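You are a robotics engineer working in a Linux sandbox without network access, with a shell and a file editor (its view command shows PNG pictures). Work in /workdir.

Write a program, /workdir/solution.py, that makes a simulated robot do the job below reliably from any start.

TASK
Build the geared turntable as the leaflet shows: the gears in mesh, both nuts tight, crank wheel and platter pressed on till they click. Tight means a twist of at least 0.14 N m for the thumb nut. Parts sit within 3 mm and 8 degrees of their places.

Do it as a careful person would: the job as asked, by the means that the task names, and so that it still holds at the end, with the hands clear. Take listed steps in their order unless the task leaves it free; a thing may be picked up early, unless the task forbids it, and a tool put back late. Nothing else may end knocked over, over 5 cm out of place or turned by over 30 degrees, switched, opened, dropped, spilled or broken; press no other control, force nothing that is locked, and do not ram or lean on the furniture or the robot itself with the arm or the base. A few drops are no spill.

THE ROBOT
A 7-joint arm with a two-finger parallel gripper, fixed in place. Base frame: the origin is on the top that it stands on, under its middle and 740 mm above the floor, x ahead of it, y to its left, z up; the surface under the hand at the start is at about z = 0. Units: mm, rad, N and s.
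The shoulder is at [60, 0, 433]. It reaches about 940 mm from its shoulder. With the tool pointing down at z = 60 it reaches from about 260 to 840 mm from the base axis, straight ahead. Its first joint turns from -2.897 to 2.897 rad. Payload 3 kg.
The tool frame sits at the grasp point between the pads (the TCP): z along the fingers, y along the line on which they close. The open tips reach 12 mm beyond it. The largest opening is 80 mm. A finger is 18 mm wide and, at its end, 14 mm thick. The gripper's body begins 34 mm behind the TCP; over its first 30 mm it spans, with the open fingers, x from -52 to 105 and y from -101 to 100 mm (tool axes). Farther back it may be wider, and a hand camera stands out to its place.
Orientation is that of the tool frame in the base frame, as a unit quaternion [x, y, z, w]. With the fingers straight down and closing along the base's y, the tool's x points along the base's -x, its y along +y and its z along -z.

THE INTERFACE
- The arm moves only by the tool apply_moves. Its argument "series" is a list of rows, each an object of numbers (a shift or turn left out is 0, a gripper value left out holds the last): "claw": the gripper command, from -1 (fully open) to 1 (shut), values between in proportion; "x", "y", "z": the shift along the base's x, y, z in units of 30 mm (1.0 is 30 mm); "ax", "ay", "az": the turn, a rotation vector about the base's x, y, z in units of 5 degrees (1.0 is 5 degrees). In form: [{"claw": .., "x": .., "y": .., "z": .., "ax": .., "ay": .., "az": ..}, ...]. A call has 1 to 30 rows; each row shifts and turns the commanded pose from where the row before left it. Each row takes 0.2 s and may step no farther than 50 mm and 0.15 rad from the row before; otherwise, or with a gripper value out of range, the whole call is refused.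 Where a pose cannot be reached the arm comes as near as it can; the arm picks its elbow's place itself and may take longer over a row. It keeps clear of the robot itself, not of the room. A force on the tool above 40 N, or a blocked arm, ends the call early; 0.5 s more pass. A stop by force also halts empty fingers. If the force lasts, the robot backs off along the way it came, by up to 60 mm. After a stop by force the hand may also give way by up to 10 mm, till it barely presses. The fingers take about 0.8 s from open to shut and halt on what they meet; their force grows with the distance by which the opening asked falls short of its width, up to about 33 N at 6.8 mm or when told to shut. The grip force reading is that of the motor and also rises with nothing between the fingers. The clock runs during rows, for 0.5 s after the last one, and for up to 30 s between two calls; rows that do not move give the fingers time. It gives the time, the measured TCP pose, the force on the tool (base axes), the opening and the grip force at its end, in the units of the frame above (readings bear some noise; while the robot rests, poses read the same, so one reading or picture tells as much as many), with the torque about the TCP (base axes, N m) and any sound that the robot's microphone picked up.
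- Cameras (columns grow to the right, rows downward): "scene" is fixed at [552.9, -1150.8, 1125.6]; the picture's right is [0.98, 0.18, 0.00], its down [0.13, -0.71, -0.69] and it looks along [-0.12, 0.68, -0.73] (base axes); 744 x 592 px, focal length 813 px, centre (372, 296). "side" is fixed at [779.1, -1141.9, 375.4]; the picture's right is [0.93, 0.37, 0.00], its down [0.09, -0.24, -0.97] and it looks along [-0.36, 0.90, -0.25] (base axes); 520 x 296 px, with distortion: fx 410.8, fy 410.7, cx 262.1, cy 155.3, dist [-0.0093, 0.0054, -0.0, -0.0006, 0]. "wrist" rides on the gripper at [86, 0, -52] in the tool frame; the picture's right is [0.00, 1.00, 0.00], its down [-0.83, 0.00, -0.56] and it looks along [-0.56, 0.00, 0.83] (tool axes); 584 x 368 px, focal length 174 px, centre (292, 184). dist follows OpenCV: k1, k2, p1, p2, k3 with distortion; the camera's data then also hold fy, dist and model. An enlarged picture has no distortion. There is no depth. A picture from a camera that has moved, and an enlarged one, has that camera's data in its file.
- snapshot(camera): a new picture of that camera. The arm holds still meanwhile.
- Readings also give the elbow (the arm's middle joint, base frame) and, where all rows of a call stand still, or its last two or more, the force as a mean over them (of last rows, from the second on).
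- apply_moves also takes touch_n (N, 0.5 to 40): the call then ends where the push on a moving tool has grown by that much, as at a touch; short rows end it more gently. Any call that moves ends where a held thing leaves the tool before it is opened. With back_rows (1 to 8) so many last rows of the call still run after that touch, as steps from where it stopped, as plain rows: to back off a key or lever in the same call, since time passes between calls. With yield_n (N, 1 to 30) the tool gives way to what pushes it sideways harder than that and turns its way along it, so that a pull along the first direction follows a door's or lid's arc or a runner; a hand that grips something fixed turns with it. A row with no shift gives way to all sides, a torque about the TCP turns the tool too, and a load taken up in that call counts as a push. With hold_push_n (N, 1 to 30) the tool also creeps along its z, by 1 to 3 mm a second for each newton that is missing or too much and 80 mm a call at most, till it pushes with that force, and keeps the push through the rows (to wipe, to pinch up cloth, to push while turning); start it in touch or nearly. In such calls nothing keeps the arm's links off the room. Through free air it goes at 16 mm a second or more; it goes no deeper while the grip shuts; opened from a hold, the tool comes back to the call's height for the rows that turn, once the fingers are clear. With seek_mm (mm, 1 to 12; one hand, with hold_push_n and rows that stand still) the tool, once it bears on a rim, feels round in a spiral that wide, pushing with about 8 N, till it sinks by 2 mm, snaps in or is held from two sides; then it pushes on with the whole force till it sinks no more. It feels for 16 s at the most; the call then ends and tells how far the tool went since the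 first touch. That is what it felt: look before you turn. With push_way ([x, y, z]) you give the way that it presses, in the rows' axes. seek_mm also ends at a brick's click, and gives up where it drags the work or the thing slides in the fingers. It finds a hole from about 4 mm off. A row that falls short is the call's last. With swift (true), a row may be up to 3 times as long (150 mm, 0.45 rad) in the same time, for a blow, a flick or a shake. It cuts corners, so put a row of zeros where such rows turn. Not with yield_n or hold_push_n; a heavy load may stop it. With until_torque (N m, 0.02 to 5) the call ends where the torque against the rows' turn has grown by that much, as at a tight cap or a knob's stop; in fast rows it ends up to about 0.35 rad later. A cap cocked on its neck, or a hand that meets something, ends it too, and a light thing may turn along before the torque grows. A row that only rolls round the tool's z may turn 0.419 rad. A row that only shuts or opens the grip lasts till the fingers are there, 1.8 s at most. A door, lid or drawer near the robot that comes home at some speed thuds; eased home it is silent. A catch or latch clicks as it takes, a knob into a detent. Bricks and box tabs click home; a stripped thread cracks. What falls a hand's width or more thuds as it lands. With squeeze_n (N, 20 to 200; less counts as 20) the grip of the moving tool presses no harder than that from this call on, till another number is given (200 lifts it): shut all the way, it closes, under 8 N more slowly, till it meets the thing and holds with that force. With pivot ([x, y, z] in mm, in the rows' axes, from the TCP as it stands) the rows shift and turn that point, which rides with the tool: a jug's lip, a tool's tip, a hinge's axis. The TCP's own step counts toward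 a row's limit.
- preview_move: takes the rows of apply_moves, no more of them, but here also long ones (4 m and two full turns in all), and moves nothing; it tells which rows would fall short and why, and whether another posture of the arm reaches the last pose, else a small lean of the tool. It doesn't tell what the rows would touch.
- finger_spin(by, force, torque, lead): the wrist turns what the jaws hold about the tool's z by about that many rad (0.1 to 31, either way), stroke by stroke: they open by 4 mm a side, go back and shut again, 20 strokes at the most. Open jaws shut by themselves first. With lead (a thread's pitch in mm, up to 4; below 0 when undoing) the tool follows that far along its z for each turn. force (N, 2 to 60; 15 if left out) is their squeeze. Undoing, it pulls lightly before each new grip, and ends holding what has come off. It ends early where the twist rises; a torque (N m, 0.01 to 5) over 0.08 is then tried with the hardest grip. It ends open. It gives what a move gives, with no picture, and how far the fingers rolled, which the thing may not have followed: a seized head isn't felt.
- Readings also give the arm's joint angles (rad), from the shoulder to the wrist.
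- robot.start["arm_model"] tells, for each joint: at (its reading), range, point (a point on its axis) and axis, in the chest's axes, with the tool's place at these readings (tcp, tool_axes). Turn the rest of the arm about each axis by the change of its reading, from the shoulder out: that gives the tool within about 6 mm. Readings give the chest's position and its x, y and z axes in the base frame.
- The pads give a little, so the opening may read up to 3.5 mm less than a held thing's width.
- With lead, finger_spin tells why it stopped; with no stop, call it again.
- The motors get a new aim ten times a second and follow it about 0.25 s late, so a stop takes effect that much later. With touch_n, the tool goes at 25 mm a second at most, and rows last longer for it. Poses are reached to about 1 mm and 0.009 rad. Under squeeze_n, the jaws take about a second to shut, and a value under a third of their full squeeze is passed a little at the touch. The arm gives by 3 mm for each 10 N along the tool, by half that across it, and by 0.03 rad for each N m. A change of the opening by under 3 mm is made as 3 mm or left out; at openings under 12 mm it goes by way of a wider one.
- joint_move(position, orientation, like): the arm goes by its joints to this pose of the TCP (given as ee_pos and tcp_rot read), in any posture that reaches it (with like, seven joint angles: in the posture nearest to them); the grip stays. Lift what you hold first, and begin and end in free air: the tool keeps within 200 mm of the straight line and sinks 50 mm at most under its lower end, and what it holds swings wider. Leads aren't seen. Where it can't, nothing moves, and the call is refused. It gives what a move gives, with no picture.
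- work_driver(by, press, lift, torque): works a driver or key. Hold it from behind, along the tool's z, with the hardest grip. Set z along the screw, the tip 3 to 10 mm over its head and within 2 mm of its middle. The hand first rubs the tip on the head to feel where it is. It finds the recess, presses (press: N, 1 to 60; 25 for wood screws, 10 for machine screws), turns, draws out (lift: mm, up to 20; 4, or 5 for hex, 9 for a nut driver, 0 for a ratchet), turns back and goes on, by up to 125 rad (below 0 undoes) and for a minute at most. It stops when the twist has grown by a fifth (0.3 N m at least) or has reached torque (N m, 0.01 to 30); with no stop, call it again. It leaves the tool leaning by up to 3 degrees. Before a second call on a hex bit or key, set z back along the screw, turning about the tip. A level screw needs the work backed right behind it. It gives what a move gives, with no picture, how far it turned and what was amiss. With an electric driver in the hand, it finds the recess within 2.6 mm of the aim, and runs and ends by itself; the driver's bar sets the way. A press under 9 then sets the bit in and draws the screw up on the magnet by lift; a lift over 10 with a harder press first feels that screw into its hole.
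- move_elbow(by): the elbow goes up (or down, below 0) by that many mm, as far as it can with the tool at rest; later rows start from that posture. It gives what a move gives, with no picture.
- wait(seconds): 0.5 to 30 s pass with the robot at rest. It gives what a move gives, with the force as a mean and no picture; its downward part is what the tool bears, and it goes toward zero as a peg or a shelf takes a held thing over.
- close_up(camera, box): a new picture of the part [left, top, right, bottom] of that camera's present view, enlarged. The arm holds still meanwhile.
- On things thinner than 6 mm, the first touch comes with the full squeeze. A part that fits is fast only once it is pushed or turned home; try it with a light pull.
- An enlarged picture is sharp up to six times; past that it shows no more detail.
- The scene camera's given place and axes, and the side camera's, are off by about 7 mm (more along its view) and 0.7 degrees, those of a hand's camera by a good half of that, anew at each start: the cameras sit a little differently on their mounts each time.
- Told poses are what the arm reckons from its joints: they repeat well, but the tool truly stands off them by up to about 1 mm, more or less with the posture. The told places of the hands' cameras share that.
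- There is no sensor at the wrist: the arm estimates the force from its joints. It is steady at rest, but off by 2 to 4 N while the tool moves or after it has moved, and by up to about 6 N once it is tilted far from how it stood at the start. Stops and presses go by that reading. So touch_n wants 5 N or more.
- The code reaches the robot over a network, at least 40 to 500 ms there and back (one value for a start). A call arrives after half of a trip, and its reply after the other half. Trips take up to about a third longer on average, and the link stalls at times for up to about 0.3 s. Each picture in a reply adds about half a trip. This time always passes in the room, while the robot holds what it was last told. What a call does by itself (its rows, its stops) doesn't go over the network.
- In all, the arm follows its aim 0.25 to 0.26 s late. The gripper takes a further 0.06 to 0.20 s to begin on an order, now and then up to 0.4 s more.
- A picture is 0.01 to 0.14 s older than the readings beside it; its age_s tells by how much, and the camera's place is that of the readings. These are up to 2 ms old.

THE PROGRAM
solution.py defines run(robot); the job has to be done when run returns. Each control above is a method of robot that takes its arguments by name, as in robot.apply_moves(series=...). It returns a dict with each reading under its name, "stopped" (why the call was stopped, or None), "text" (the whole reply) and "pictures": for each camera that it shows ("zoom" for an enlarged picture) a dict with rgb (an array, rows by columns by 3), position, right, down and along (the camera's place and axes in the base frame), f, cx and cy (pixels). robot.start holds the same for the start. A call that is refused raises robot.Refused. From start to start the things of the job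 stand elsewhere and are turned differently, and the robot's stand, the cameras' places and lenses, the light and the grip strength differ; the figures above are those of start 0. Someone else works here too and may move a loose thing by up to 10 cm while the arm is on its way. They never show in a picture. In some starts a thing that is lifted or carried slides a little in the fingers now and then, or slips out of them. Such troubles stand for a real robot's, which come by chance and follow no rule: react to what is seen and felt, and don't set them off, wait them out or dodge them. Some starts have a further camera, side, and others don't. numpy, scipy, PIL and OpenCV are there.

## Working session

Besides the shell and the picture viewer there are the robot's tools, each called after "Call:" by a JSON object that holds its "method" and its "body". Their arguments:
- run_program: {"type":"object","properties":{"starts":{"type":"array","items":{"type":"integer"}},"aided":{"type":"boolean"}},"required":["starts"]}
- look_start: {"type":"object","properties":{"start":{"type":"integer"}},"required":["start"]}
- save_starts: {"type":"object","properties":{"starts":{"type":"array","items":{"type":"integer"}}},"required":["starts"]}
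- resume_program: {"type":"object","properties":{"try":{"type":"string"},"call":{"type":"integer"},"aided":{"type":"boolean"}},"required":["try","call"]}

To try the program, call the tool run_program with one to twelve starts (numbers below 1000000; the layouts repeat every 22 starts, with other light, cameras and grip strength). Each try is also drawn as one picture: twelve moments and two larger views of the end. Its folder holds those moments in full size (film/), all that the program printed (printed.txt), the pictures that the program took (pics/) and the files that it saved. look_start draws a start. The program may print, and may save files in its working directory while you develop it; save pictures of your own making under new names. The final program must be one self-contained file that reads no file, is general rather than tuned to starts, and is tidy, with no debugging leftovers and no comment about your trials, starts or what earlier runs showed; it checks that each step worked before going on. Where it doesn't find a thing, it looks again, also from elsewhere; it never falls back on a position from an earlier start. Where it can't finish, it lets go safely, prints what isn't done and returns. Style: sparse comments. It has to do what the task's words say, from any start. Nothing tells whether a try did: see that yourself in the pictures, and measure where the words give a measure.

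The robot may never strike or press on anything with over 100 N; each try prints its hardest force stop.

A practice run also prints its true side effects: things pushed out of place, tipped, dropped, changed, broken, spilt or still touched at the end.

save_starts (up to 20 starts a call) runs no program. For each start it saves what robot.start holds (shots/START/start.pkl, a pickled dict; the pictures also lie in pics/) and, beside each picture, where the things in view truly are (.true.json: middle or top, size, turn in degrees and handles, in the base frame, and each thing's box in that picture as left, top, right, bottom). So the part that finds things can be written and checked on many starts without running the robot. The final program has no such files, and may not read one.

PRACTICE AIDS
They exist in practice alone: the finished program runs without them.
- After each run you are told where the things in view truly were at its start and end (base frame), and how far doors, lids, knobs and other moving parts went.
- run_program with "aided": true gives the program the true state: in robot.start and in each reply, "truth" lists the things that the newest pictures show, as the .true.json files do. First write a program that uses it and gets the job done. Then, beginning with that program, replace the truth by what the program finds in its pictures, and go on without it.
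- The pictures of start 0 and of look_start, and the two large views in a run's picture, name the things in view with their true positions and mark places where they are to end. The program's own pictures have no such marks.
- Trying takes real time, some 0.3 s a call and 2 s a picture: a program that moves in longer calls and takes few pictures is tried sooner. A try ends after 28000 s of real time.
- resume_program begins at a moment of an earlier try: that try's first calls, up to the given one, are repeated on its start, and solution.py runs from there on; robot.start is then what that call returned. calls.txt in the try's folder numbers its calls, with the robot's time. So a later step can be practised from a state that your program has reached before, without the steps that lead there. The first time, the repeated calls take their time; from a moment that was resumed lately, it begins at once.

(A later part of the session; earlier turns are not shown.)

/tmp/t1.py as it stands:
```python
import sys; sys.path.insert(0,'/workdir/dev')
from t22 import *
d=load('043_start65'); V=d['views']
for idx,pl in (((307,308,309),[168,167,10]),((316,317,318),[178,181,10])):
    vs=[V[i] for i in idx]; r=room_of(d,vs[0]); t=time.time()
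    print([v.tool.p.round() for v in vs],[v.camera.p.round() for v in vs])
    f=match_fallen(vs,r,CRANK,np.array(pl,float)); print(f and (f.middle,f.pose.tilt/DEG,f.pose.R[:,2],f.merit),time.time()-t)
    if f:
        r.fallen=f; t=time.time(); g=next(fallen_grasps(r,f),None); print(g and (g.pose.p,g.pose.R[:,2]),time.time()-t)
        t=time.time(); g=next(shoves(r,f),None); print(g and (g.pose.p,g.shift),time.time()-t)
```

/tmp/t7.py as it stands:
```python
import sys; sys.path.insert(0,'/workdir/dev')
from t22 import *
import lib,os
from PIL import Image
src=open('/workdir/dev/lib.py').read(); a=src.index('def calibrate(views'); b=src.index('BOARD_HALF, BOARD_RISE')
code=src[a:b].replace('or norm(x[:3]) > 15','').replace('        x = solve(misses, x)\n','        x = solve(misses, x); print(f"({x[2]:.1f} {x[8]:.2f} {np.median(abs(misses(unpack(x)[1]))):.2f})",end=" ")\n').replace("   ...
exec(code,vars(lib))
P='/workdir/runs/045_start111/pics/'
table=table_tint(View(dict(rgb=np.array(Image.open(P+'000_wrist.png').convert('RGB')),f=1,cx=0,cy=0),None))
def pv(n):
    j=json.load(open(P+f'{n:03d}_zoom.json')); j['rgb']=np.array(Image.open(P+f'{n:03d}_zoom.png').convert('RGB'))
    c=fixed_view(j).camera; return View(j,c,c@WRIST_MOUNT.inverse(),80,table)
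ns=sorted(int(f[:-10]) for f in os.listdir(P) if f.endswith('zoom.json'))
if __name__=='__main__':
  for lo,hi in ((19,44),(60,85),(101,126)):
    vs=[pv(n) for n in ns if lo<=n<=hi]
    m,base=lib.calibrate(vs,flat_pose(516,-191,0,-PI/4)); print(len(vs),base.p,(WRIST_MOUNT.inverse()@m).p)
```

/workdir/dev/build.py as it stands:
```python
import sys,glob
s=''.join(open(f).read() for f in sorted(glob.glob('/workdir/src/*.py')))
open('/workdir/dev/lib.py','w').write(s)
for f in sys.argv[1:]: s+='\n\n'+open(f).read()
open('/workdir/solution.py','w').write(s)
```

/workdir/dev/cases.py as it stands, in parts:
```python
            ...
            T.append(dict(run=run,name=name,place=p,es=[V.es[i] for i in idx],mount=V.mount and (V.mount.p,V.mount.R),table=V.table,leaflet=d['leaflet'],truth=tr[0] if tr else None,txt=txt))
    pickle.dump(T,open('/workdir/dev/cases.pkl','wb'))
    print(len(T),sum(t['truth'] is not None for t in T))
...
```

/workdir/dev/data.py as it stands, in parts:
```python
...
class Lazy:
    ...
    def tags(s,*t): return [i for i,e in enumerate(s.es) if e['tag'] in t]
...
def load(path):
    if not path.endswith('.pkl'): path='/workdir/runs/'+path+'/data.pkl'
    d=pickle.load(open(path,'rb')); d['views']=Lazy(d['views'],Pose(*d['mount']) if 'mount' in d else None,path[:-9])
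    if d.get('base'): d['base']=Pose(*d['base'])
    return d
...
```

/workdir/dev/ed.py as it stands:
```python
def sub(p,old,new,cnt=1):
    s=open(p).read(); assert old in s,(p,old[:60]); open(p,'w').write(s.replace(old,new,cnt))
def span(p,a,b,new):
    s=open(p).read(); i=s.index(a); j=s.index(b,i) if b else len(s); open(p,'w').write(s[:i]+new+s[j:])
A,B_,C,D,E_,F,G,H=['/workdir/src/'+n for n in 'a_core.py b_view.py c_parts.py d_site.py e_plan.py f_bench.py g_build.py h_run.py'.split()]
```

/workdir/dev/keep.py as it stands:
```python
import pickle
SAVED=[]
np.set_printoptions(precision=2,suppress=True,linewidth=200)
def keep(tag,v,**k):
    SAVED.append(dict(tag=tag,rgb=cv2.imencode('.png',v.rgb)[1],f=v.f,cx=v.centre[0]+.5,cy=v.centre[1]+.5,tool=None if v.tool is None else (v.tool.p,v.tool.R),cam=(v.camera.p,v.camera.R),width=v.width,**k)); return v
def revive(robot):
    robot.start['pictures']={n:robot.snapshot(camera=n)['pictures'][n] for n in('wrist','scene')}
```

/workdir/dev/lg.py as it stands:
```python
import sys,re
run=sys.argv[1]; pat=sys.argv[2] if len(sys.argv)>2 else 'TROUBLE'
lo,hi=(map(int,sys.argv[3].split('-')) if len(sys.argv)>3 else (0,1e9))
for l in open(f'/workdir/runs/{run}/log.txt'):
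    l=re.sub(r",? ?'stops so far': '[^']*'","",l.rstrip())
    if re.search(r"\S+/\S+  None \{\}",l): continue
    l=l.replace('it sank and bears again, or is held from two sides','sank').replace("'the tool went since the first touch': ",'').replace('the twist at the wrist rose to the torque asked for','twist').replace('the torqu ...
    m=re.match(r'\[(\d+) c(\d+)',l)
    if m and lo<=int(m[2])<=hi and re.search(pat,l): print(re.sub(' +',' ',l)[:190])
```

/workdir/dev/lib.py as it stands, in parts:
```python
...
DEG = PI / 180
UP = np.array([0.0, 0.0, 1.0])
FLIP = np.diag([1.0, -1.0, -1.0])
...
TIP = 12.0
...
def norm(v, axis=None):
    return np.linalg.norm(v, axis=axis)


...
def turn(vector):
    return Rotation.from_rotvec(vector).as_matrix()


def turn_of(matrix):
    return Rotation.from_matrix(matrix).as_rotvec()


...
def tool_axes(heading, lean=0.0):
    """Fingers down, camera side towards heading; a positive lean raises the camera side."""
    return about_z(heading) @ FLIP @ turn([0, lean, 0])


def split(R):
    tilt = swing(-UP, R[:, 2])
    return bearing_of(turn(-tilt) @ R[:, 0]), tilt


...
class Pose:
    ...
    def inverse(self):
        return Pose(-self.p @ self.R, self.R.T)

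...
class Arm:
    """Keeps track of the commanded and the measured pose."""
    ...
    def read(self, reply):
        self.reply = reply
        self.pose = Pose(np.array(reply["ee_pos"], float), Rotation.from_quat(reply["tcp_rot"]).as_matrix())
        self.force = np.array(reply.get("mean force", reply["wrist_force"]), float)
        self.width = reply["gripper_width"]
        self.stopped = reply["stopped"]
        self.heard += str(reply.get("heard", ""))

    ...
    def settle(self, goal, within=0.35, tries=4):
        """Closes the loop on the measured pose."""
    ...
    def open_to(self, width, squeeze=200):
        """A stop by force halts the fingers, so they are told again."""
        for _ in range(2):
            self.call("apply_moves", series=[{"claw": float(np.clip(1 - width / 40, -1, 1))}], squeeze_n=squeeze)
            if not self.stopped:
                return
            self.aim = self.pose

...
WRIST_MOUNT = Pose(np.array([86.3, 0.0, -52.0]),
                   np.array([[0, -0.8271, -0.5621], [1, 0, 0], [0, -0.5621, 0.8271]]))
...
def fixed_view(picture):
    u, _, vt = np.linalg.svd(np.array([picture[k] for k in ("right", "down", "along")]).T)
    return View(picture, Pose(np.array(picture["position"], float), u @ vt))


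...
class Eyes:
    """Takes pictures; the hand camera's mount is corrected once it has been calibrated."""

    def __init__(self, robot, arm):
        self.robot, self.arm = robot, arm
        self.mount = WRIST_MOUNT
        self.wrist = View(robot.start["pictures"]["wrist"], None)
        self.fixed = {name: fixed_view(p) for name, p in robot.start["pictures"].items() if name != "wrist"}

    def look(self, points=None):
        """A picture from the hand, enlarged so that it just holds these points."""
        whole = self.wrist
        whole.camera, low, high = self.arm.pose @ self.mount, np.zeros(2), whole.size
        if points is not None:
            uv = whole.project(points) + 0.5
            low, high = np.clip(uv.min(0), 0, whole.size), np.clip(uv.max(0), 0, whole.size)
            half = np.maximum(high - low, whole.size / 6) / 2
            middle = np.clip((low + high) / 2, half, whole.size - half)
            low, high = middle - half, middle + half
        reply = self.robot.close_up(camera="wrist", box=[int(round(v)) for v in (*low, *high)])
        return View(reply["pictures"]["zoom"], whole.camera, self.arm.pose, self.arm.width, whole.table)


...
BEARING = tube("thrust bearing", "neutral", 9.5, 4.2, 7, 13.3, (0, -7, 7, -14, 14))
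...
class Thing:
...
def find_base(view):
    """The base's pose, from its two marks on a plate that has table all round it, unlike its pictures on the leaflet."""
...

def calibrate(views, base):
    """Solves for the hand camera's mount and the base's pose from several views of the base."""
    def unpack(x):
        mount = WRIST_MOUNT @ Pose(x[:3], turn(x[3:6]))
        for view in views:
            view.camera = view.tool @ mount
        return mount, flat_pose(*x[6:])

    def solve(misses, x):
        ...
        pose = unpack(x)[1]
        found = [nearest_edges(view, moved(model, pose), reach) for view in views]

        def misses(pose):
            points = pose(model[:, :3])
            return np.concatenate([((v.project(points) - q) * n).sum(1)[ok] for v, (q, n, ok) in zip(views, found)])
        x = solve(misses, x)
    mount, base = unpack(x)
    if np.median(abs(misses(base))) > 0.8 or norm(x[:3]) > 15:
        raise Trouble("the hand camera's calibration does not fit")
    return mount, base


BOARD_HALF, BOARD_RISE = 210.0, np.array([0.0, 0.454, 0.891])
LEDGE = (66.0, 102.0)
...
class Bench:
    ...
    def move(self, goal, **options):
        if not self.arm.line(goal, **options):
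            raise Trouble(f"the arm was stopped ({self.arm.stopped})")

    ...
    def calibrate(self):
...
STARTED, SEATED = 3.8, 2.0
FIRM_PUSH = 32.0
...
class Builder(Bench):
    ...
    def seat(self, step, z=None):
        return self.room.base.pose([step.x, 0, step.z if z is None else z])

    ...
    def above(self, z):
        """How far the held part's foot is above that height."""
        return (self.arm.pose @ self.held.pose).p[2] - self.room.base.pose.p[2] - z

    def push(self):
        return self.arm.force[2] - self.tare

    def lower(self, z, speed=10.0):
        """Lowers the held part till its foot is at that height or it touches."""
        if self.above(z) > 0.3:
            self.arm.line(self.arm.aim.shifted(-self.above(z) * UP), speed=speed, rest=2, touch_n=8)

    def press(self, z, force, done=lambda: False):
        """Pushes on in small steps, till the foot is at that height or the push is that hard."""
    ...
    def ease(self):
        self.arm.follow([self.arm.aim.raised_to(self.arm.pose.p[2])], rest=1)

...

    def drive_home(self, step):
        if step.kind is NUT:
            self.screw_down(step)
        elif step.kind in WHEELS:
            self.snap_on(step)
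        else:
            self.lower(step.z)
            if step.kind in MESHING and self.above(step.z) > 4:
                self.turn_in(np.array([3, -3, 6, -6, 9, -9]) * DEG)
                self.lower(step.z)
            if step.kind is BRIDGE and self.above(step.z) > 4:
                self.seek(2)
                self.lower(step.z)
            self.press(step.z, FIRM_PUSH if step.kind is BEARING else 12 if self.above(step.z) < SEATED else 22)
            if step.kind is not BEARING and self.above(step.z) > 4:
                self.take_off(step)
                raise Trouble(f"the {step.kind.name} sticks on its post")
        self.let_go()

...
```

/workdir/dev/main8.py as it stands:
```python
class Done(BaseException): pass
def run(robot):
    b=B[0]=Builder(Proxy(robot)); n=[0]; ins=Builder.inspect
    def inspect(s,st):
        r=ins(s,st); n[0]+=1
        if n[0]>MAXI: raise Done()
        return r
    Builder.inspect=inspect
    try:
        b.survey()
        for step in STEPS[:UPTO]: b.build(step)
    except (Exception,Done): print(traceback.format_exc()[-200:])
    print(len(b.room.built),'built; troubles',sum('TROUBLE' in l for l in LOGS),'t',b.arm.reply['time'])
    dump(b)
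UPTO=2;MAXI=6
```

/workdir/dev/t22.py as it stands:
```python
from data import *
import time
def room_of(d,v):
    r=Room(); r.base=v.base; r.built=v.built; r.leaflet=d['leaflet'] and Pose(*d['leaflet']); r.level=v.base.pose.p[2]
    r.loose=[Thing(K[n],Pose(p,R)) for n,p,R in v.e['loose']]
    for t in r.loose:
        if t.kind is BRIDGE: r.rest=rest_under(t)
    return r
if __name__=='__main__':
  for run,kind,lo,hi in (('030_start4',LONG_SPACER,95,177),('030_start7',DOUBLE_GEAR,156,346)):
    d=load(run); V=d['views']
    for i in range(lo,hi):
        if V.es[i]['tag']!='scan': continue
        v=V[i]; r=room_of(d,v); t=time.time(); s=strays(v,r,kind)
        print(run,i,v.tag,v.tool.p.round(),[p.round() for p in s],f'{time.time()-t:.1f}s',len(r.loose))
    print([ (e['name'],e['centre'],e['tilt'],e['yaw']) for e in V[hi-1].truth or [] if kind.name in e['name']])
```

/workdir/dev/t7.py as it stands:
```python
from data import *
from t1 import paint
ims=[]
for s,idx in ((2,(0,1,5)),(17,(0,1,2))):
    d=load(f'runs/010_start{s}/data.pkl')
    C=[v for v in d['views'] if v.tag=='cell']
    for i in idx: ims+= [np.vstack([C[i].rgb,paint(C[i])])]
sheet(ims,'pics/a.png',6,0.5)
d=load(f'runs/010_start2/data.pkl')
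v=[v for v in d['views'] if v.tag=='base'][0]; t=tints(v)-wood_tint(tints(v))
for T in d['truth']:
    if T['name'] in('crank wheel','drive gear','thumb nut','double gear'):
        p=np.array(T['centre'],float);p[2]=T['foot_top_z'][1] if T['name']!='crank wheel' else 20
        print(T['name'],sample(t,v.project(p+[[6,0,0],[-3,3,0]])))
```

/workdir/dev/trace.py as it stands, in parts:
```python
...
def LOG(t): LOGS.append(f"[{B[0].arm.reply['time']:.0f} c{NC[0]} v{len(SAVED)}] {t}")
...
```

```bash
cd /workdir && cat > /tmp/t10.py <<'EOF'
import sys; sys.path.insert(0,'/workdir/dev')
from t22 import *
import os,lib
src=open('/workdir/dev/lib.py').read(); a=src.index('def calibrate(views'); b=src.index('BOARD_HALF, BOARD_RISE')
code=src[a:b].replace('or norm(x[:3]) > 15','').replace('    return mount, base','    return x[2],x[8],np.median(abs(misses(base)))')
exec(code,vars(lib)); R=[]
for run in ['046_start111']*3+sorted(os.path.basename(r) for r in glob.glob('/workdir/runs/042*'))+['043_start62','043_start63','043_start66']:
    d=load(run); P=f'/workdir/runs/{run}/pics/'; V=d['views']
    ns=sorted(int(f[:-10]) for f in os.listdir(P) if f.endswith('zoom.json')); k=len(R) if run[:3]=='046' else 0
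    idx=V.tags('calibrate')[14*k:14*k+14]; cams=[]
    for i in idx:
        j=json.load(open(P+f'{ns[i]:03d}_zoom.json'))
        u,_,vt=np.linalg.svd(np.array([j[k] for k in ("right","down","along")]).T); cams.append(Pose(np.array(j['position']),u@vt)@WRIST_MOUNT.inverse())
    vs=[V[i] for i in idx]; tools=[v.tool for v in vs]; off=np.array([c.p-t.p for c,t in zip(cams,tools)]); tw=np.array([turn_of(c.R@t.R.T) for c,t in zip(cams,tools)])*1e3
    row=[]
    for mode in range(3):
        for v,c,t in zip(vs,cams,tools): v.tool=[t,c,Pose(t.p,c.R)][mode]
        row+=list(lib.calibrate(vs,vs[0].base.pose))
    R.append(row); print(run,np.array(row),'off',off.mean(0),off.std(0),'tw',tw.mean(0).round(1),tw.std(0).round(1))
R=np.array(R); print(R.mean(0),R.std(0))
EOF
python3 /tmp/t10.py
```

```text
046_start111 [16.64 -0.03  0.44 16.46 -0.09  0.39 16.69 -0.1   0.42] off [ 0.27  0.61 -0.2 ] [0.14 0.17 0.1 ] tw [0.1 0.4 1.5] [0.5 0.3 0.2]
046_start111 [17.67 -1.34  0.35 16.78 -0.2   0.39 17.69 -1.33  0.32] off [0.27 0.67 0.1 ] [0.19 0.11 0.2 ] tw [-0.1  0.5  1.7] [0.6 0.5 0.9]
046_start111 [17.05 -0.7   0.41 16.57  0.02  0.35 17.17 -0.73  0.39] off [ 0.24  0.7  -0.08] [0.22 0.14 0.16] tw [0.  0.3 2.1] [1.1 0.9 0.4]
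042_start30 [ 3.92 -0.26  0.36  4.14 -0.48  0.38  3.79 -0.12  0.34] off [-0.76 -0.62 -0.12] [0.16 0.13 0.23] tw [ 0.5  2.7 -0.2] [0.7 0.9 0.8]
042_start44 [ 7.74 -0.96  0.3   7.38 -0.52  0.33  7.52 -0.7   0.28] off [ 0.55  0.24 -0.06] [0.13 0.15 0.11] tw [0.2 0.1 1.2] [0.7 0.5 0.9]
042_start45 [ 8.95 -0.94  0.4   8.3  -0.5   0.43  8.99 -1.08  0.39] off [ 0.12  1.02 -0.21] [0.14 0.21 0.12] tw [0.5 0.1 0.9] [0.7 0.6 1.2]
042_start46 [ 5.6  -0.58  0.36  5.3  -0.07  0.44  5.91 -0.94  0.32] off [-0.65 -0.01 -0.03] [0.22 0.08 0.2 ] tw [0.4 1.5 0.5] [0.5 0.8 0.6]
042_start49 [ 9.64  0.2   0.3   9.55  0.28  0.29  9.96 -0.13  0.33] off [-0.62 -0.34  0.  ] [0.26 0.26 0.11] tw [ 0.  -0.6  2.4] [0.5 0.5 0.9]
042_start54 [1.83 0.48 0.33 2.23 0.08 0.37 2.12 0.12 0.31] off [-1.13 -0.25 -0.29] [0.38 0.35 0.21] tw [-0.8 -0.8  0.6] [0.7 0.7 0.7]
042_start56 [ 6.93  0.06  0.32  6.92 -0.02  0.34  7.04 -0.11  0.33] off [ 0.76 -0.43 -0.07] [0.1  0.09 0.22] tw [0.7 0.5 1.3] [0.6 0.4 0.6]
042_start57 [ 6.63  0.61  0.27  7.5  -0.33  0.26  7.07  0.17  0.25] off [ 0.57  0.2  -0.04] [0.16 0.11 0.21] tw [ 1.1 -2.3  0.2] [0.6 0.8 0.3]
042_start58 [-0.44 -0.63  0.38 -0.61 -0.37  0.36 -0.72 -0.33  0.36] off [-0.39 -0.31 -0.06] [0.12 0.15 0.11] tw [ 0.5 -0.1 -0.2] [1.1 0.4 0.6]
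042_start59 [ 2.6  -0.62  0.32  2.02  0.12  0.3   2.51 -0.5   0.31] off [-0.66 -0.09  0.07] [0.14 0.14 0.21] tw [ 0.4 -2.5 -2. ] [0.8 0.7 0.4]
042_start60 [-6.03 -0.36  0.38 -6.   -0.6   0.39 -6.05 -0.43  0.4 ] off [ 0.74 -0.56 -0.11] [0.12 0.13 0.11] tw [-0.5 -0.2 -0.3] [0.9 0.5 0.6]
042_start61 [ 7.87 -0.76  0.4   7.56 -0.3   0.36  7.57 -0.4   0.35] off [ 0.01 -0.65 -0.09] [0.19 0.18 0.1 ] tw [-1.2 -0.3 -1.2] [0.6 0.8 0.8]
043_start62 [-6.45  0.1   0.52 -5.71 -0.73  0.32 -6.47  0.06  0.45] off [-0.71 -0.09 -0.11] [0.17 0.22 0.2 ] tw [1.6 0.1 1.5] [0.5 0.7 1.2]
043_start63 [ 1.39 -0.27  0.45  1.75 -0.61  0.44  1.48 -0.36  0.43] off [-0.52  0.21  0.03] [0.15 0.08 0.12] tw [ 0.4 -0.9 -1.6] [0.9 0.5 0.7]
043_start66 [-7.08 -0.1   0.32 -6.51 -1.06  0.34 -7.12 -0.1   0.26] off [-0.67  0.62 -0.09] [0.13 0.23 0.15] tw [-1.1 -0.6  0.7] [0.8 0.7 0.2]
[ 5.25 -0.34  0.37  5.2  -0.3   0.36  5.29 -0.39  0.35] [7.3  0.51 0.06 7.01 0.33 0.05 7.34 0.41 0.06]
```

```bash
cd /workdir && cat > /tmp/t11.py <<'EOF'
exec(open('/tmp/t7.py').read().replace("__name__=='__main__'","0"))
rng=np.random.default_rng(0)
g=find_base(pv(ns[36])); print(g.p,g.yaw/DEG)
vs=[pv(n) for n in ns[40:54]]; tools=[v.tool for v in vs]
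print([(t.p.round(1)) for t in tools[::2]])
print([norm(a.p-b.p).round(2) for a,b in zip(tools[::2],tools[1::2])])
for k in range(10):
    for i in range(7):
        n=rng.normal(0,0.17,3); w=turn(rng.normal(0,0.0007,3))
        for j in (0,1): vs[2*i+j].tool=Pose(tools[2*i+j].p+n,w@tools[2*i+j].R)
    lib.calibrate(vs,g); print()
EOF
python3 /tmp/t11.py
```

```text
[ 516.1  -190.56    0.  ] -44.7828912281697
[array([ 530.9, -204.2,  170.7]), array([ 508.4, -208.5,  111.1]), array([ 535.1, -182.1,  110.2]), array([ 515.1, -170.5,  120. ]), array([ 545.5, -218.9,  115.6]), array([ 594.8, -267.7,  110.7]), array([ 481.5, -155.6,  110.4])]
[np.float64(0.0), np.float64(0.0), np.float64(0.0), np.float64(0.09), np.float64(0.01), np.float64(0.01), np.float64(0.01)]
16.8 -0.33 n13 (17.7 -0.67 0.33) (17.6 -0.54 0.31) (17.0 -0.43 0.55) (16.9 -0.29 0.53) (16.8 -0.25 0.48) 
16.9 -0.31 n13 (18.2 -1.15 0.34) (18.1 -1.08 0.35) (17.5 -0.95 0.45) (17.7 -1.12 0.40) (17.8 -1.16 0.40) 
16.3 0.35 n13 (16.7 0.44 0.35) (16.7 0.36 0.34) (16.5 0.14 0.43) (16.6 0.10 0.39) (16.6 0.09 0.39) 
16.7 -0.15 n13 (17.2 -0.25 0.39) (17.3 -0.29 0.39) (17.1 -0.50 0.48) (17.1 -0.47 0.47) (17.1 -0.43 0.47) 
16.6 -0.05 n13 (17.9 -0.73 0.37) (17.8 -0.64 0.38) (17.5 -0.86 0.55) (17.2 -0.73 0.56) (17.2 -0.73 0.56) 
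17.0 -0.57 n13 (18.3 -1.66 0.37) (18.3 -1.62 0.36) (17.6 -1.36 0.62) (17.7 -1.43 0.57) (17.8 -1.48 0.56) 
16.4 -0.06 n13 (16.9 -0.25 0.32) (16.9 -0.21 0.32) (16.7 -0.33 0.44) (16.6 -0.31 0.44) (16.6 -0.27 0.42) 
16.4 0.32 n13 (16.9 0.43 0.31) (17.0 0.39 0.30) (16.2 0.57 0.49) (16.1 0.56 0.50) (16.1 0.59 0.49) 
15.6 0.71 n13 (15.4 1.48 0.27) (15.4 1.49 0.26) (15.1 1.50 0.37) (15.1 1.51 0.37) (15.1 1.55 0.36) 
15.9 0.54 n13 (16.0 0.97 0.33) (15.9 1.00 0.35) (15.5 1.27 0.52) (15.4 1.34 0.52) (15.4 1.42 0.48) 
```

```bash
cd /workdir && cat > /tmp/p5.py <<'EOF'
import sys; sys.path.insert(0,'/workdir/dev')
from ed import *
sub(D,'norm(x[:3]) > 15','norm(x[:3]) > 30')
sub(G,'''    def drive_home(self, step):''','''    def tamp(self, step):
        """A tight bearing slides between the pads, so it is pressed home from above with the finger tips."""
        arm, height = self.arm, step.kind.height
        self.ease()
        arm.open_to(self.grasp.opening)
        over = Pose(self.seat(step, step.z + height + TIP + max(self.above(step.z), 0) + 9), tool_axes(split(arm.aim.R)[0]))
        self.move(over, speed=25, rest=1)
        arm.settle(over)
        arm.open_to(12)
        self.held, self.tare = Thing(step.kind, Pose((TIP + height) * UP, FLIP)), arm.force[2]
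        self.lower(step.z)
        self.press(step.z - 3, FIRM_PUSH)

    def drive_home(self, step):''')
sub(G,'''            self.press(step.z, FIRM_PUSH if step.kind is BEARING else 12 if self.above(step.z) < SEATED else 22)
            if step.kind is not BEARING and self.above(step.z) > 4:
''','''            self.press(step.z, 12 if self.above(step.z) < SEATED else 22)
            if step.kind is BEARING:
                self.tamp(step)
            elif self.above(step.z) > 4:
''')
EOF
python3 /tmp/p5.py; cat >> dev/main8.py <<'EOF'
_f=Arm.follow
def follow(s,*a,**k):
    r=_f(s,*a,**k)
    if any(f.name=='tamp' for f in traceback.extract_stack()[-8:]) and s.width<14: LOG(f'   tampstep z{s.pose.p[2]-29:.1f} F{B[0].push():.0f} w{s.width}')
    return r
Arm.follow=follow
EOF
python3 dev/build.py dev/keep.py dev/trace.py dev/main8.py
```

```text
(no output)
```

Call:
{"method": "run_program", "body": {"starts": [111,104,102,59,68,75,54,64], "aided": true}}

```text
start 111: the program ran to its end; ended at 406 s after 262 calls; force stops 1, the hardest at 71 N; side effects: none; picture: runs/047_start111/film.png
truly, at the start (base frame, mm): thrust bearing middle [560.0, -518.0, 4.0], turned -53.0 degrees; bridge pillar middle [654.0, -109.0, 18.0], turned -90.0 degrees; thrust bearing middle [822.0, -196.0, 4.0], turned -132.0 degrees; bridge pillar middle [784.0, -286.0, 18.0], turned -55.0 degrees; short spacer middle [444.0, -277.0, 8.0], turned -171.0 degrees; long spacer middle [547.0, 6.0, 13.0], turned 116.0 degrees; drive gear middle [335.0, -166.0, 24.0], turned -89.0 degrees; double gear middle [505.0, 45.0, 9.0], turned 34.0 degrees; double gear middle [490.0, -336.0, 9.0], turned -15.0 degrees; platter gear middle [242.0, 109.0, 15.0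], turned -62.0 degrees; gear bridge middle [567.0, -114.0, 15.0], turned -49.0 degrees; thumb nut middle [728.0, -266.0, 6.0], turned 8.0 degrees; thumb nut middle [733.0, -149.0, 6.0], turned -179.0 degrees; crank wheel middle [314.0, -313.0, 20.0], turned -136.0 degrees; platter middle [755.0, -451.0, 10.0], turned -33.0 degrees; turntable base middle [516.0, -191.0, 32.0], turned -45.0 degrees
truly, at the end (base frame, mm): thrust bearing middle [477.0, -154.0, 13.0], turned -24.0 degrees; bridge pillar middle [654.0, -109.0, 18.0], turned -90.0 degrees; thrust bearing middle [503.0, -179.0, 13.0], turned 158.0 degrees; bridge pillar middle [784.0, -286.0, 18.0], turned -55.0 degrees; short spacer middle [444.0, -277.0, 8.0], turned -171.0 degrees; long spacer middle [547.0, 6.0, 13.0], turned 116.0 degrees; drive gear middle [335.0, -166.0, 24.0], turned -89.0 degrees; double gear middle [505.0, 45.0, 9.0], turned 34.0 degrees; double gear middle [490.0, -336.0, 9.0], turned -15.0 degrees; platter gear middle [242.0, 109.0, 15.0], turned -62.0 degrees; gear bridge middle [567.0, -114.0, 15.0], turned -49.0 degrees; thumb nut middle [728.0, -266.0, 6.0], turned 8.0 degrees; thumb nut middle [733.0, -149.0, 6.0], turned -179.0 degrees; crank wheel middle [314.0, -313.0, 20.0], turned -136.0 degrees; platter middle [755.0, -451.0, 10.0], turned -33.0 degrees; turntable base middle [516.0, -192.0, 32.0], turned -45.0 degrees
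2 built; troubles 0 t 404.1

start 104: the program ran to its end; ended at 252 s after 225 calls; force stops 0; side effects: none; picture: runs/047_start104/film.png
truly, at the start (base frame, mm): thrust bearing middle [194.0, 675.0, 4.0], turned -79.0 degrees; bridge pillar middle [296.0, 513.0, 18.0], turned -148.0 degrees; thrust bearing middle [368.0, 402.0, 4.0], turned -91.0 degrees; bridge pillar middle [460.0, 735.0, 18.0], turned 83.0 degrees; short spacer middle [466.0, 466.0, 8.0], turned 78.0 degrees; long spacer middle [307.0, 555.0, 13.0], turned 67.0 degrees; drive gear middle [142.0, 297.0, 24.0], turned 124.0 degrees; double gear middle [-27.0, 254.0, 9.0], turned -158.0 degrees; double gear middle [-47.0, 456.0, 9.0], turned -51.0 degrees; platter gear middle [17.0, 344.0, 15.0], turned -94.0 degrees; gear bridge middle [58.0, 568.0, 15.0], turned 33.0 degrees; thumb nut middle [309.0, 363.0, 6.0], turned -166.0 degrees; thumb nut middle [294.0, 665.0, 6.0], turned 76.0 degrees; crank wheel middle [220.0, 401.0, 20.0], turned -42.0 degrees; platter middle [285.0, 763.0, 10.0], turned 146.0 degrees; turntable base middle [156.0, 481.0, 32.0], turned 45.0 degrees
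truly, at the end (base frame, mm): thrust bearing middle [143.0, 467.0, 13.0], turned -68.0 degrees; bridge pillar middle [296.0, 513.0, 18.0], turned -148.0 degrees; thrust bearing middle [117.0, 441.0, 13.0], turned -66.0 degrees; bridge pillar middle [460.0, 735.0, 18.0], turned 83.0 degrees; short spacer middle [466.0, 466.0, 8.0], turned 78.0 degrees; long spacer middle [307.0, 555.0, 13.0], turned 67.0 degrees; drive gear middle [142.0, 297.0, 24.0], turned 124.0 degrees; double gear middle [-27.0, 254.0, 9.0], turned -158.0 degrees; double gear middle [-47.0, 456.0, 9.0], turned -51.0 degrees; platter gear middle [17.0, 344.0, 15.0], turned -94.0 degrees; gear bridge middle [58.0, 568.0, 15.0], turned 33.0 degrees; thumb nut middle [309.0, 363.0, 6.0], turned -166.0 degrees; thumb nut middle [294.0, 665.0, 6.0], turned 76.0 degrees; crank wheel middle [220.0, 401.0, 20.0], turned -42.0 degrees; platter middle [285.0, 763.0, 10.0], turned 146.0 degrees; turntable base middle [156.0, 480.0, 32.0], turned 46.0 degrees
2 built; troubles 0 t 251.6

start 102: the program ran to its end; ended at 372 s after 259 calls; force stops 1, the hardest at 42 N; side effects: none; picture: runs/047_start102/film.png
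truly, at the start (base frame, mm): thrust bearing middle [689.0, -225.0, 4.0], turned -122.0 degrees; bridge pillar middle [544.0, -317.0, 18.0], turned 156.0 degrees; thrust bearing middle [619.0, -320.0, 4.0], turned 32.0 degrees; bridge pillar middle [722.0, -165.0, 18.0], turned 167.0 degrees; short spacer middle [433.0, -279.0, 8.0], turned -177.0 degrees; long spacer middle [569.0, -501.0, 13.0], turned 71.0 degrees; drive gear middle [390.0, -331.0, 24.0], turned 95.0 degrees; double gear middle [191.0, -186.0, 9.0], turned 125.0 degrees; double gear middle [435.0, -23.0, 9.0], turned -4.0 degrees; platter gear middle [296.0, -61.0, 15.0], turned -68.0 degrees; gear bridge middle [610.0, -90.0, 15.0], turned -20.0 degrees; thumb nut middle [390.0, -200.0, 6.0], turned -148.0 degrees; thumb nut middle [697.0, -270.0, 6.0], turned 49.0 degrees; crank wheel middle [274.0, -244.0, 20.0], turned 53.0 degrees; platter middle [745.0, -400.0, 10.0], turned -151.0 degrees; turntable base middle [516.0, -191.0, 32.0], turned -45.0 degrees
truly, at the end (base frame, mm): thrust bearing middle [504.0, -178.0, 13.0], turned -112.0 degrees; bridge pillar middle [544.0, -317.0, 18.0], turned 156.0 degrees; thrust bearing middle [478.0, -152.0, 13.0], turned 35.0 degrees; bridge pillar middle [722.0, -165.0, 18.0], turned 167.0 degrees; short spacer middle [433.0, -279.0, 8.0], turned -177.0 degrees; long spacer middle [569.0, -501.0, 13.0], turned 71.0 degrees; drive gear middle [390.0, -331.0, 24.0], turned 95.0 degrees; double gear middle [191.0, -186.0, 9.0], turned 125.0 degrees; double gear middle [435.0, -23.0, 9.0], turned -4.0 degrees; platter gear middle [296.0, -61.0, 15.0], turned -68.0 degrees; gear bridge middle [610.0, -90.0, 15.0], turned -20.0 degrees; thumb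 nut middle [390.0, -200.0, 6.0], turned -148.0 degrees; thumb nut middle [697.0, -270.0, 6.0], turned 49.0 degrees; crank wheel middle [274.0, -244.0, 20.0], turned 53.0 degrees; platter middle [745.0, -400.0, 10.0], turned -151.0 degrees; turntable base middle [517.0, -191.0, 32.0], turned -45.0 degrees
2 built; troubles 1 t 370.4

start 59: the program ran to its end; ended at 316 s after 226 calls; force stops 1, the hardest at 45 N; side effects: none; picture: runs/047_start59/film.png
truly, at the start (base frame, mm): thrust bearing middle [596.0, -278.0, 4.0], turned 88.0 degrees; bridge pillar middle [760.0, -352.0, 18.0], turned 137.0 degrees; thrust bearing middle [701.0, -431.0, 4.0], turned 23.0 degrees; bridge pillar middle [368.0, -260.0, 18.0], turned 138.0 degrees; short spacer middle [438.0, -283.0, 8.0], turned 126.0 degrees; long spacer middle [395.0, -233.0, 13.0], turned 146.0 degrees; drive gear middle [368.0, 113.0, 24.0], turned 42.0 degrees; double gear middle [239.0, -254.0, 9.0], turned -93.0 degrees; double gear middle [300.0, -163.0, 9.0], turned 21.0 degrees; platter gear middle [249.0, 71.0, 15.0], turned 15.0 degrees; gear bridge middle [630.0, -169.0, 15.0], turned -51.0 degrees; thumb nut middle [659.0, -108.0, 6.0], turned 30.0 degrees; thumb nut middle [481.0, -453.0, 6.0], turned 32.0 degrees; crank wheel middle [392.0, 35.0, 20.0], turned -129.0 degrees; platter middle [427.0, -385.0, 10.0], turned -72.0 degrees; leaflet middle [620.0, 133.0, 133.0], turned -46.0 degrees
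truly, at the end (base frame, mm): thrust bearing middle [442.0, -118.0, 13.0], turned 96.0 degrees; bridge pillar middle [760.0, -352.0, 18.0], turned 137.0 degrees; thrust bearing middle [468.0, -144.0, 13.0], turned 34.0 degrees; bridge pillar middle [368.0, -260.0, 18.0], turned 138.0 degrees; short spacer middle [438.0, -283.0, 8.0], turned 126.0 degrees; long spacer middle [395.0, -233.0, 13.0], turned 146.0 degrees; drive gear middle [368.0, 113.0, 24.0], turned 42.0 degrees; double gear middle [239.0, -254.0, 9.0], turned -93.0 degrees; double gear middle [300.0, -163.0, 9.0], turned 21.0 degrees; platter gear middle [249.0, 71.0, 15.0], turned 15.0 degrees; gear bridge middle [630.0, -169.0, 15.0], turned -51.0 degrees; thumb nut middle [659.0, -108.0, 6.0], turned 30.0 degrees; thumb nut middle [481.0, -453.0, 6.0], turned 32.0 degrees; crank wheel middle [392.0, 35.0, 20.0], turned -129.0 degrees; platter middle [427.0, -385.0, 10.0], turned -72.0 degrees; turntable base middle [481.0, -157.0, 32.0], turned -45.0 degrees
2 built; troubles 0 t 315.0

start 68: the program ran to its end; ended at 382 s after 263 calls; force stops 0; side effects: none; picture: runs/047_start68/film.png
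truly, at the start (base frame, mm): thrust bearing middle [313.0, -81.0, 4.0], turned -108.0 degrees; bridge pillar middle [344.0, 0.0, 18.0], turned 110.0 degrees; thrust bearing middle [285.0, 50.0, 4.0], turned -83.0 degrees; bridge pillar middle [286.0, 146.0, 18.0], turned -153.0 degrees; short spacer middle [497.0, 315.0, 8.0], turned -12.0 degrees; long spacer middle [486.0, -74.0, 13.0], turned -139.0 degrees; drive gear middle [470.0, 358.0, 24.0], turned -82.0 degrees; double gear middle [662.0, 469.0, 9.0], turned -55.0 degrees; double gear middle [422.0, 291.0, 9.0], turned -47.0 degrees; platter gear middle [764.0, 286.0, 15.0], turned -3.0 degrees; gear bridge middle [653.0, 154.0, 15.0], turned -127.0 degrees; thumb nut middle [392.0, 3.0, 6.0], turned -45.0 degrees; thumb nut middle [400.0, 191.0, 6.0], turned 145.0 degrees; crank wheel middle [570.0, 386.0, 20.0], turned -77.0 degrees; platter middle [431.0, 58.0, 10.0], turned 2.0 degrees; parts rest middle [653.0, 154.0, 6.0], turned -127.0 degrees
truly, at the end (base frame, mm): thrust bearing middle [590.0, 263.0, 13.0], turned -68.0 degrees; bridge pillar middle [344.0, 0.0, 18.0], turned 110.0 degrees; thrust bearing middle [564.0, 238.0, 13.0], turned -91.0 degrees; bridge pillar middle [286.0, 146.0, 18.0], turned -153.0 degrees; short spacer middle [497.0, 315.0, 8.0], turned -12.0 degrees; long spacer middle [486.0, -74.0, 13.0], turned -139.0 degrees; drive gear middle [470.0, 358.0, 24.0], turned -82.0 degrees; double gear middle [662.0, 469.0, 9.0], turned -55.0 degrees; double gear middle [422.0, 291.0, 9.0], turned -47.0 degrees; platter gear middle [764.0, 286.0, 15.0], turned -3.0 degrees; gear bridge middle [653.0, 154.0, 15.0], turned -127.0 degrees; thumb nut middle [392.0, 3.0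, 6.0], turned -45.0 degrees; thumb nut middle [400.0, 191.0, 6.0], turned 145.0 degrees; crank wheel middle [570.0, 386.0, 20.0], turned -77.0 degrees; platter middle [431.0, 58.0, 10.0], turned 2.0 degrees; turntable base middle [551.0, 224.0, 32.0], turned -135.0 degrees
2 built; troubles 0 t 380.8

start 75: the program ran to its end; ended at 261 s after 213 calls; force stops 1, the hardest at 40 N; side effects: none; picture: runs/047_start75/film.png
truly, at the start (base frame, mm): thrust bearing middle [284.0, 242.0, 4.0], turned 8.0 degrees; bridge pillar middle [198.0, 178.0, 18.0], turned -99.0 degrees; thrust bearing middle [402.0, 139.0, 4.0], turned -89.0 degrees; bridge pillar middle [639.0, 249.0, 18.0], turned -175.0 degrees; short spacer middle [260.0, 75.0, 8.0], turned -173.0 degrees; long spacer middle [251.0, 113.0, 13.0], turned 26.0 degrees; drive gear middle [673.0, 94.0, 24.0], turned 121.0 degrees; double gear middle [746.0, 166.0, 9.0], turned 10.0 degrees; double gear middle [611.0, 385.0, 9.0], turned 159.0 degrees; platter gear middle [804.0, 290.0, 15.0], turned 159.0 degrees; gear bridge middle [498.0, 56.0, 15.0], turned 179.0 degrees; thumb nut middle [333.0, 185.0, 6.0], turned 11.0 degrees; thumb nut middle [244.0, 389.0, 6.0], turned 54.0 degrees; crank wheel middle [856.0, 10.0, 20.0], turned 97.0 degrees; platter middle [403.0, 337.0, 10.0], turned -12.0 degrees; turntable base middle [550.0, 170.0, 32.0], turned 180.0 degrees
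truly, at the end (base frame, mm): thrust bearing middle [569.0, 170.0, 13.0], turned -22.0 degrees; bridge pillar middle [198.0, 178.0, 18.0], turned -99.0 degrees; thrust bearing middle [605.0, 170.0, 13.0], turned -88.0 degrees; bridge pillar middle [639.0, 249.0, 18.0], turned -175.0 degrees; short spacer middle [260.0, 75.0, 8.0], turned -173.0 degrees; long spacer middle [251.0, 113.0, 13.0], turned 26.0 degrees; drive gear middle [673.0, 94.0, 24.0], turned 121.0 degrees; double gear middle [746.0, 166.0, 9.0], turned 10.0 degrees; double gear middle [611.0, 385.0, 9.0], turned 159.0 degrees; platter gear middle [804.0, 290.0, 15.0], turned 159.0 degrees; gear bridge middle [498.0, 56.0, 15.0], turned 179.0 degrees; thumb nut middle [333.0, 185.0, 6.0], turned 11.0 degrees; thumb nut middle [244.0, 389.0, 6.0], turned 54.0 degrees; crank wheel middle [856.0, 10.0, 20.0], turned 97.0 degrees; platter middle [403.0, 337.0, 10.0], turned -12.0 degrees; turntable base middle [550.0, 170.0, 32.0], turned 180.0 degrees
2 built; troubles 0 t 259.9

start 54: the program ran to its end; ended at 313 s after 264 calls; force stops 0; side effects: none; picture: runs/047_start54/film.png
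truly, at the start (base frame, mm): thrust bearing middle [707.0, 201.0, 4.0], turned 135.0 degrees; bridge pillar middle [650.0, 252.0, 18.0], turned -9.0 degrees; thrust bearing middle [764.0, 406.0, 4.0], turned 66.0 degrees; bridge pillar middle [682.0, 378.0, 18.0], turned -28.0 degrees; short spacer middle [453.0, 43.0, 8.0], turned -97.0 degrees; long spacer middle [549.0, 314.0, 13.0], turned -168.0 degrees; drive gear middle [595.0, 104.0, 24.0], turned -37.0 degrees; double gear middle [264.0, 243.0, 9.0], turned -35.0 degrees; double gear middle [480.0, 119.0, 9.0], turned 1.0 degrees; platter gear middle [392.0, 106.0, 15.0], turned -82.0 degrees; gear bridge middle [494.0, 384.0, 15.0], turned -6.0 degrees; thumb nut middle [826.0, 203.0, 6.0], turned -85.0 degrees; thumb nut middle [773.0, 47.0, 6.0], turned 173.0 degrees; crank wheel middle [306.0, 352.0, 20.0], turned 128.0 degrees; platter middle [766.0, 287.0, 10.0], turned 103.0 degrees; parts rest middle [494.0, 384.0, 6.0], turned -6.0 degrees
truly, at the end (base frame, mm): thrust bearing middle [446.0, 228.0, 13.0], turned 156.0 degrees; bridge pillar middle [650.0, 252.0, 18.0], turned -9.0 degrees; thrust bearing middle [483.0, 229.0, 13.0], turned 8.0 degrees; bridge pillar middle [682.0, 378.0, 18.0], turned -28.0 degrees; short spacer middle [453.0, 43.0, 8.0], turned -97.0 degrees; long spacer middle [549.0, 314.0, 13.0], turned -168.0 degrees; drive gear middle [595.0, 104.0, 24.0], turned -37.0 degrees; double gear middle [264.0, 243.0, 9.0], turned -35.0 degrees; double gear middle [480.0, 119.0, 9.0], turned 1.0 degrees; platter gear middle [392.0, 106.0, 15.0], turned -82.0 degrees; gear bridge middle [494.0, 384.0, 15.0], turned -6.0 degrees; thumb nut middle [826.0, 203.0, 6.0],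 turned -85.0 degrees; thumb nut middle [773.0, 47.0, 6.0], turned 173.0 degrees; crank wheel middle [306.0, 352.0, 20.0], turned 128.0 degrees; platter middle [766.0, 287.0, 10.0], turned 103.0 degrees; turntable base middle [501.0, 228.0, 32.0], turned 1.0 degrees
2 built; troubles 0 t 312.0

start 64: the program ran to its end; ended at 293 s after 223 calls; force stops 0; side effects: none; picture: runs/047_start64/film.png
truly, at the start (base frame, mm): thrust bearing middle [462.0, 16.0, 4.0], turned -113.0 degrees; bridge pillar middle [690.0, 115.0, 18.0], turned -100.0 degrees; thrust bearing middle [667.0, 276.0, 4.0], turned -173.0 degrees; bridge pillar middle [543.0, 150.0, 18.0], turned -149.0 degrees; short spacer middle [498.0, 118.0, 8.0], turned 122.0 degrees; long spacer middle [413.0, 51.0, 13.0], turned 12.0 degrees; drive gear middle [609.0, 142.0, 24.0], turned 174.0 degrees; double gear middle [263.0, 259.0, 9.0], turned 130.0 degrees; double gear middle [223.0, 119.0, 9.0], turned -156.0 degrees; platter gear middle [106.0, 321.0, 15.0], turned 48.0 degrees; gear bridge middle [491.0, 362.0, 15.0], turned 1.0 degrees; thumb nut middle [826.0, 222.0, 6.0], turned -158.0 degrees; thumb nut middle [800.0, 113.0, 6.0], turned 2.0 degrees; crank wheel middle [383.0, 122.0, 20.0], turned 45.0 degrees; platter middle [720.0, 24.0, 10.0], turned 2.0 degrees; turntable base middle [450.0, 230.0, 32.0], turned 0.0 degrees
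truly, at the end (base frame, mm): thrust bearing middle [395.0, 230.0, 13.0], turned -81.0 degrees; bridge pillar middle [690.0, 115.0, 18.0], turned -100.0 degrees; thrust bearing middle [432.0, 230.0, 13.0], turned -158.0 degrees; bridge pillar middle [543.0, 150.0, 18.0], turned -149.0 degrees; short spacer middle [498.0, 118.0, 8.0], turned 122.0 degrees; long spacer middle [413.0, 51.0, 13.0], turned 12.0 degrees; drive gear middle [609.0, 142.0, 24.0], turned 174.0 degrees; double gear middle [263.0, 259.0, 9.0], turned 130.0 degrees; double gear middle [223.0, 119.0, 9.0], turned -156.0 degrees; platter gear middle [106.0, 321.0, 15.0], turned 48.0 degrees; gear bridge middle [491.0, 362.0, 15.0], turned 1.0 degrees; thumb nut middle [826.0, 222.0, 6.0], turned -158.0 degrees; thumb nut middle [800.0, 113.0, 6.0], turned 2.0 degrees; crank wheel middle [383.0, 122.0, 20.0], turned 45.0 degrees; platter middle [720.0, 24.0, 10.0], turned 2.0 degrees; turntable base middle [450.0, 230.0, 32.0], turned 0.0 degrees
2 built; troubles 0 t 291.3
```

```bash
cd /workdir; python3 dev/lg.py 047_start111 'CAL|tamp|press|lower|INSP|force' | cut -c1-190; for s in 104 102 59 68 75 54 64; do echo "== $s"; python3 dev/lg.py 047_start$s 'CAL|tampstep|press|INSP|TROUB|above 40|40 N' | sed -E 's/^\[[^]]*\] //; s/tampstep //; s/ w1[0-9.]+//; s/INSPECT thrust bearing \[[^ ]* *[^ ]* +[^ ]* *([^ ]*) *\].*/INS\1\n/; s/CAL.*base (\[[^]]*\]).*/\1/' | tr '\n' '|' | cut -c1-900; echo; done
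```

```text
[65 c44 v18] CAL [ 0.73 -3.09 17.06] [ 0.98 -3.76 1.43] base [ 516.3 -191. -0.6] t[0. 0.] y-45.1
[152 c111 v56] lower 37: 2.5 F5
[162 c113 v56] lower 10: 26.2 F1
[203 c137 v56] press 10.0: 0.4 F19/22
[214 c143 v56] tampstep z0.7 F1 w11.8
[214 c143 v56] lower 10: 1.3 F1
[215 c144 v56] tampstep z0.7 F7 w11.8
[217 c145 v56] tampstep z0.6 F15 w11.8
[219 c146 v56] tampstep z0.5 F20 w11.8
[220 c147 v56] follow/press row 3: the force on the tool passed its limit at 71 N (the readings are from after the stop) p[ 477.8 -152.3 28.8] F[-3. 0. 11.] w11.9
[220 c147 v56] tampstep z-0.2 F12 w11.9
[220 c147 v56] press 7.0: 3.4 F12/32
[230 c155 v58] INSPECT thrust bearing [ 0.17 0.27 -0.11] y-44.5 m0.71 Terr[-0.1 -0. -0.2] y-24 t0
[323 c215 v73] lower 49: 2.5 F5
[332 c217 v73] lower 10: 39.1 F1
[344 c224 v73] press 10.0: 32.1 F22/22
[358 c233 v73] tampstep z37.7 F1 w12.0
[358 c233 v73] lower 10: 38.3 F1
[360 c234 v73] tampstep z37.7 F6 w12.0
[361 c235 v73] tampstep z37.6 F14 w12.0
[363 c236 v73] tampstep z37.5 F19 w12.0
[365 c237 v73] tampstep z35.8 F24 w12.0
[367 c238 v73] tampstep z33.8 F24 w12.0
[368 c239 v73] tampstep z31.6 F24 w12.0
[370 c240 v73] tampstep z28.8 F24 w12.0
[372 c241 v73] tampstep z26.8 F23 w12.0
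[373 c242 v73] tampstep z24.0 F23 w12.0
[375 c243 v73] tampstep z21.1 F23 w12.0
[377 c244 v73] tampstep z18.6 F23 w12.0
[379 c245 v73] tampstep z16.6 F23 w12.0
[380 c246 v73] tampstep z14.2 F23 w12.0
[382 c247 v73] tampstep z11.2 F22 w12.2
[384 c248 v73] tampstep z8.7 F22 w12.2
[386 c249 v73] tampstep z6.0 F22 w12.2
[387 c250 v73] tampstep z3.4 F22 w12.2
[389 c251 v73] tampstep z1.3 F22 w12.2
[391 c252 v73] tampstep z-0.5 F24 w12.2
[392 c253 v73] tampstep z-0.5 F31 w12.2
[394 c254 v73] tampstep z-0.6 F34 w12.2
[394 c254 v73] press 7.0: 3.0 F34/32
[404 c262 v75] INSPECT thrust bearing [ 0.26 0.25 -0.11] y-44.5 m0.82 Terr[ 0.2 -0.4 -0.2] y158 t0
== 104
[155.6 479.9 0.4]|press 10.0: 0.1 F16/22|z0.6 F1|z0.1 F6|z0.2 F14|z-0.9 F17|z-0.9 F23|z-0.9 F26|z-1.0 F31|z-1.0 F34|press 7.0: 1.6 F34/32|INS-0.05||press 10.0: 0.1 F18/22|z1.1 F4|z0.9 F11|z0.3 F16|z-1.0 F18|z-1.0 F21|z-1.1 F27|z-1.1 F30|z-1.1 F35|press 7.0: 1.5 F35/32|INS||

== 102
[ 515.6 -190.2 -0.7]|press 10.0: -0.3 F18/22|z0.6 F5|z0.4 F10|z-0.2 F17|z-1.2 F20|z-1.2 F28|z-1.3 F30|z-1.3 F36|press 7.0: 2.4 F36/32|INS||TROUBLE the thrust bearing is no longer there @pick<fetch<build|press 10.0: 0.1 F18/22|z0.5 F2|z0.4 F7|z0.3 F15|z-0.7 F20|z-1.3 F25|z-1.3 F32|z-1.3 F35|press 7.0: 2.4 F35/32|INS||

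== 59
[ 481. -155.5 -0.1]|press 10.0: 24.7 F22/22|z25.0 F-1|z24.9 F4|z24.8 F13|z24.7 F19|z22.7 F23|z20.3 F22|z17.4 F22|z15.3 F22|z12.5 F21|z9.7 F22|z7.7 F23|z4.6 F23|z2.7 F23|z0.4 F21|z-0.4 F29|z-0.4 F31|z-0.4 F34|press 7.0: 2.7 F34/32|INS-0.03||press 10.0: -0.5 F19/22|z0.4 F3|z0.3 F9|z0.2 F15|z-0.2 F23|z-0.2 F29|z-0.3 F32|press 7.0: 2.8 F32/32|INS-0.03||

== 68
[551.1 226.2 0.2]|press 10.0: 24.7 F23/22|z25.5 F1|z25.4 F7|z25.4 F12|z25.3 F17|z23.6 F22|z21.6 F23|z19.4 F22|z17.0 F22|z14.5 F22|z11.7 F22|z8.9 F21|z6.8 F21|z3.9 F20|z1.7 F21|z-0.2 F22|z-0.3 F28|z-0.3 F31|z-0.3 F33|press 7.0: 2.5 F33/32|INS||press 10.0: 36.3 F23/22|z38.4 F1|z38.3 F5|z37.1 F10|z37.0 F15|z36.8 F22|z35.2 F23|z32.9 F24|z29.9 F23|z27.3 F22|z24.9 F23|z22.6 F22|z19.4 F22|z16.8 F22|z15.1 F23|z12.2 F22|z9.6 F22|z6.9 F23|z5.0 F23|z2.2 F22|z-0.5 F22|z-0.5 F27|z-0.6 F32|z-0.6 F34|press 7.0: 2.2 F34/32|INS||

== 75
[549.7 170.1 -0.1]|press 10.0: 24.2 F23/22|z24.1 F-3|z24.1 F2|z24.1 F9|z24.0 F14|z23.4 F20|z21.1 F20|z18.3 F19|z16.7 F20|z13.8 F20|z11.2 F20|z8.6 F19|z6.1 F18|z4.2 F18|z1.2 F18|z-0.5 F21|z-0.5 F27|z-0.6 F32|z-0.6 F34|press 7.0: 2.5 F34/32|INS||press 10.0: 37.2 F23/22|z37.6 F3|z37.5 F7|z37.4 F15|z37.4 F20|z36.3 F24|z33.7 F24|z31.3 F23|z29.3 F23|z26.4 F23|z23.7 F23|z21.1 F21|z18.6 F21|z15.9 F21|z14.0 F21|z11.4 F21|z8.6 F21|z5.9 F21|z3.6 F21|z1.4 F22|follow/press row 3: the force on the tool passed its limit at 40 N (the readings are from after the stop) p[568.4 170.3 29. ] F[ 0. -3. 7.]|z0.0 F7|press 7.0: 3.1 F7/32|INS||

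== 54
[500.1 230.2 0.4]|press 10.0: 13.7 F22/22|z14.0 F-1|z14.0 F4|z14.0 F12|z13.9 F18|z12.0 F20|z9.1 F19|z6.9 F20|z4.5 F20|z2.3 F19|z-0.3 F21|z-0.3 F28|z-0.3 F32|press 7.0: 2.3 F32/32|INS-0.09||press 10.0: 0.3 F14/22|z0.8 F0|z0.5 F6|z0.3 F14|z-0.2 F19|z-0.2 F25|z-0.3 F30|z-0.3 F33|press 7.0: 2.3 F33/32|INS-0.03||

== 64
[450. 229.7 -0. ]|press 10.0: -0.3 F17/22|z0.1 F-1|z0.0 F5|z-0.1 F14|z-0.3 F18|z-0.4 F25|z-0.4 F34|press 7.0: 2.6 F34/32|INS-0.36||press 10.0: 0.3 F18/22|z0.7 F1|z0.7 F8|z0.6 F14|z-0.4 F20|z-0.4 F25|z-0.5 F34|press 7.0: 2.5 F34/32|INS-0.13||
```

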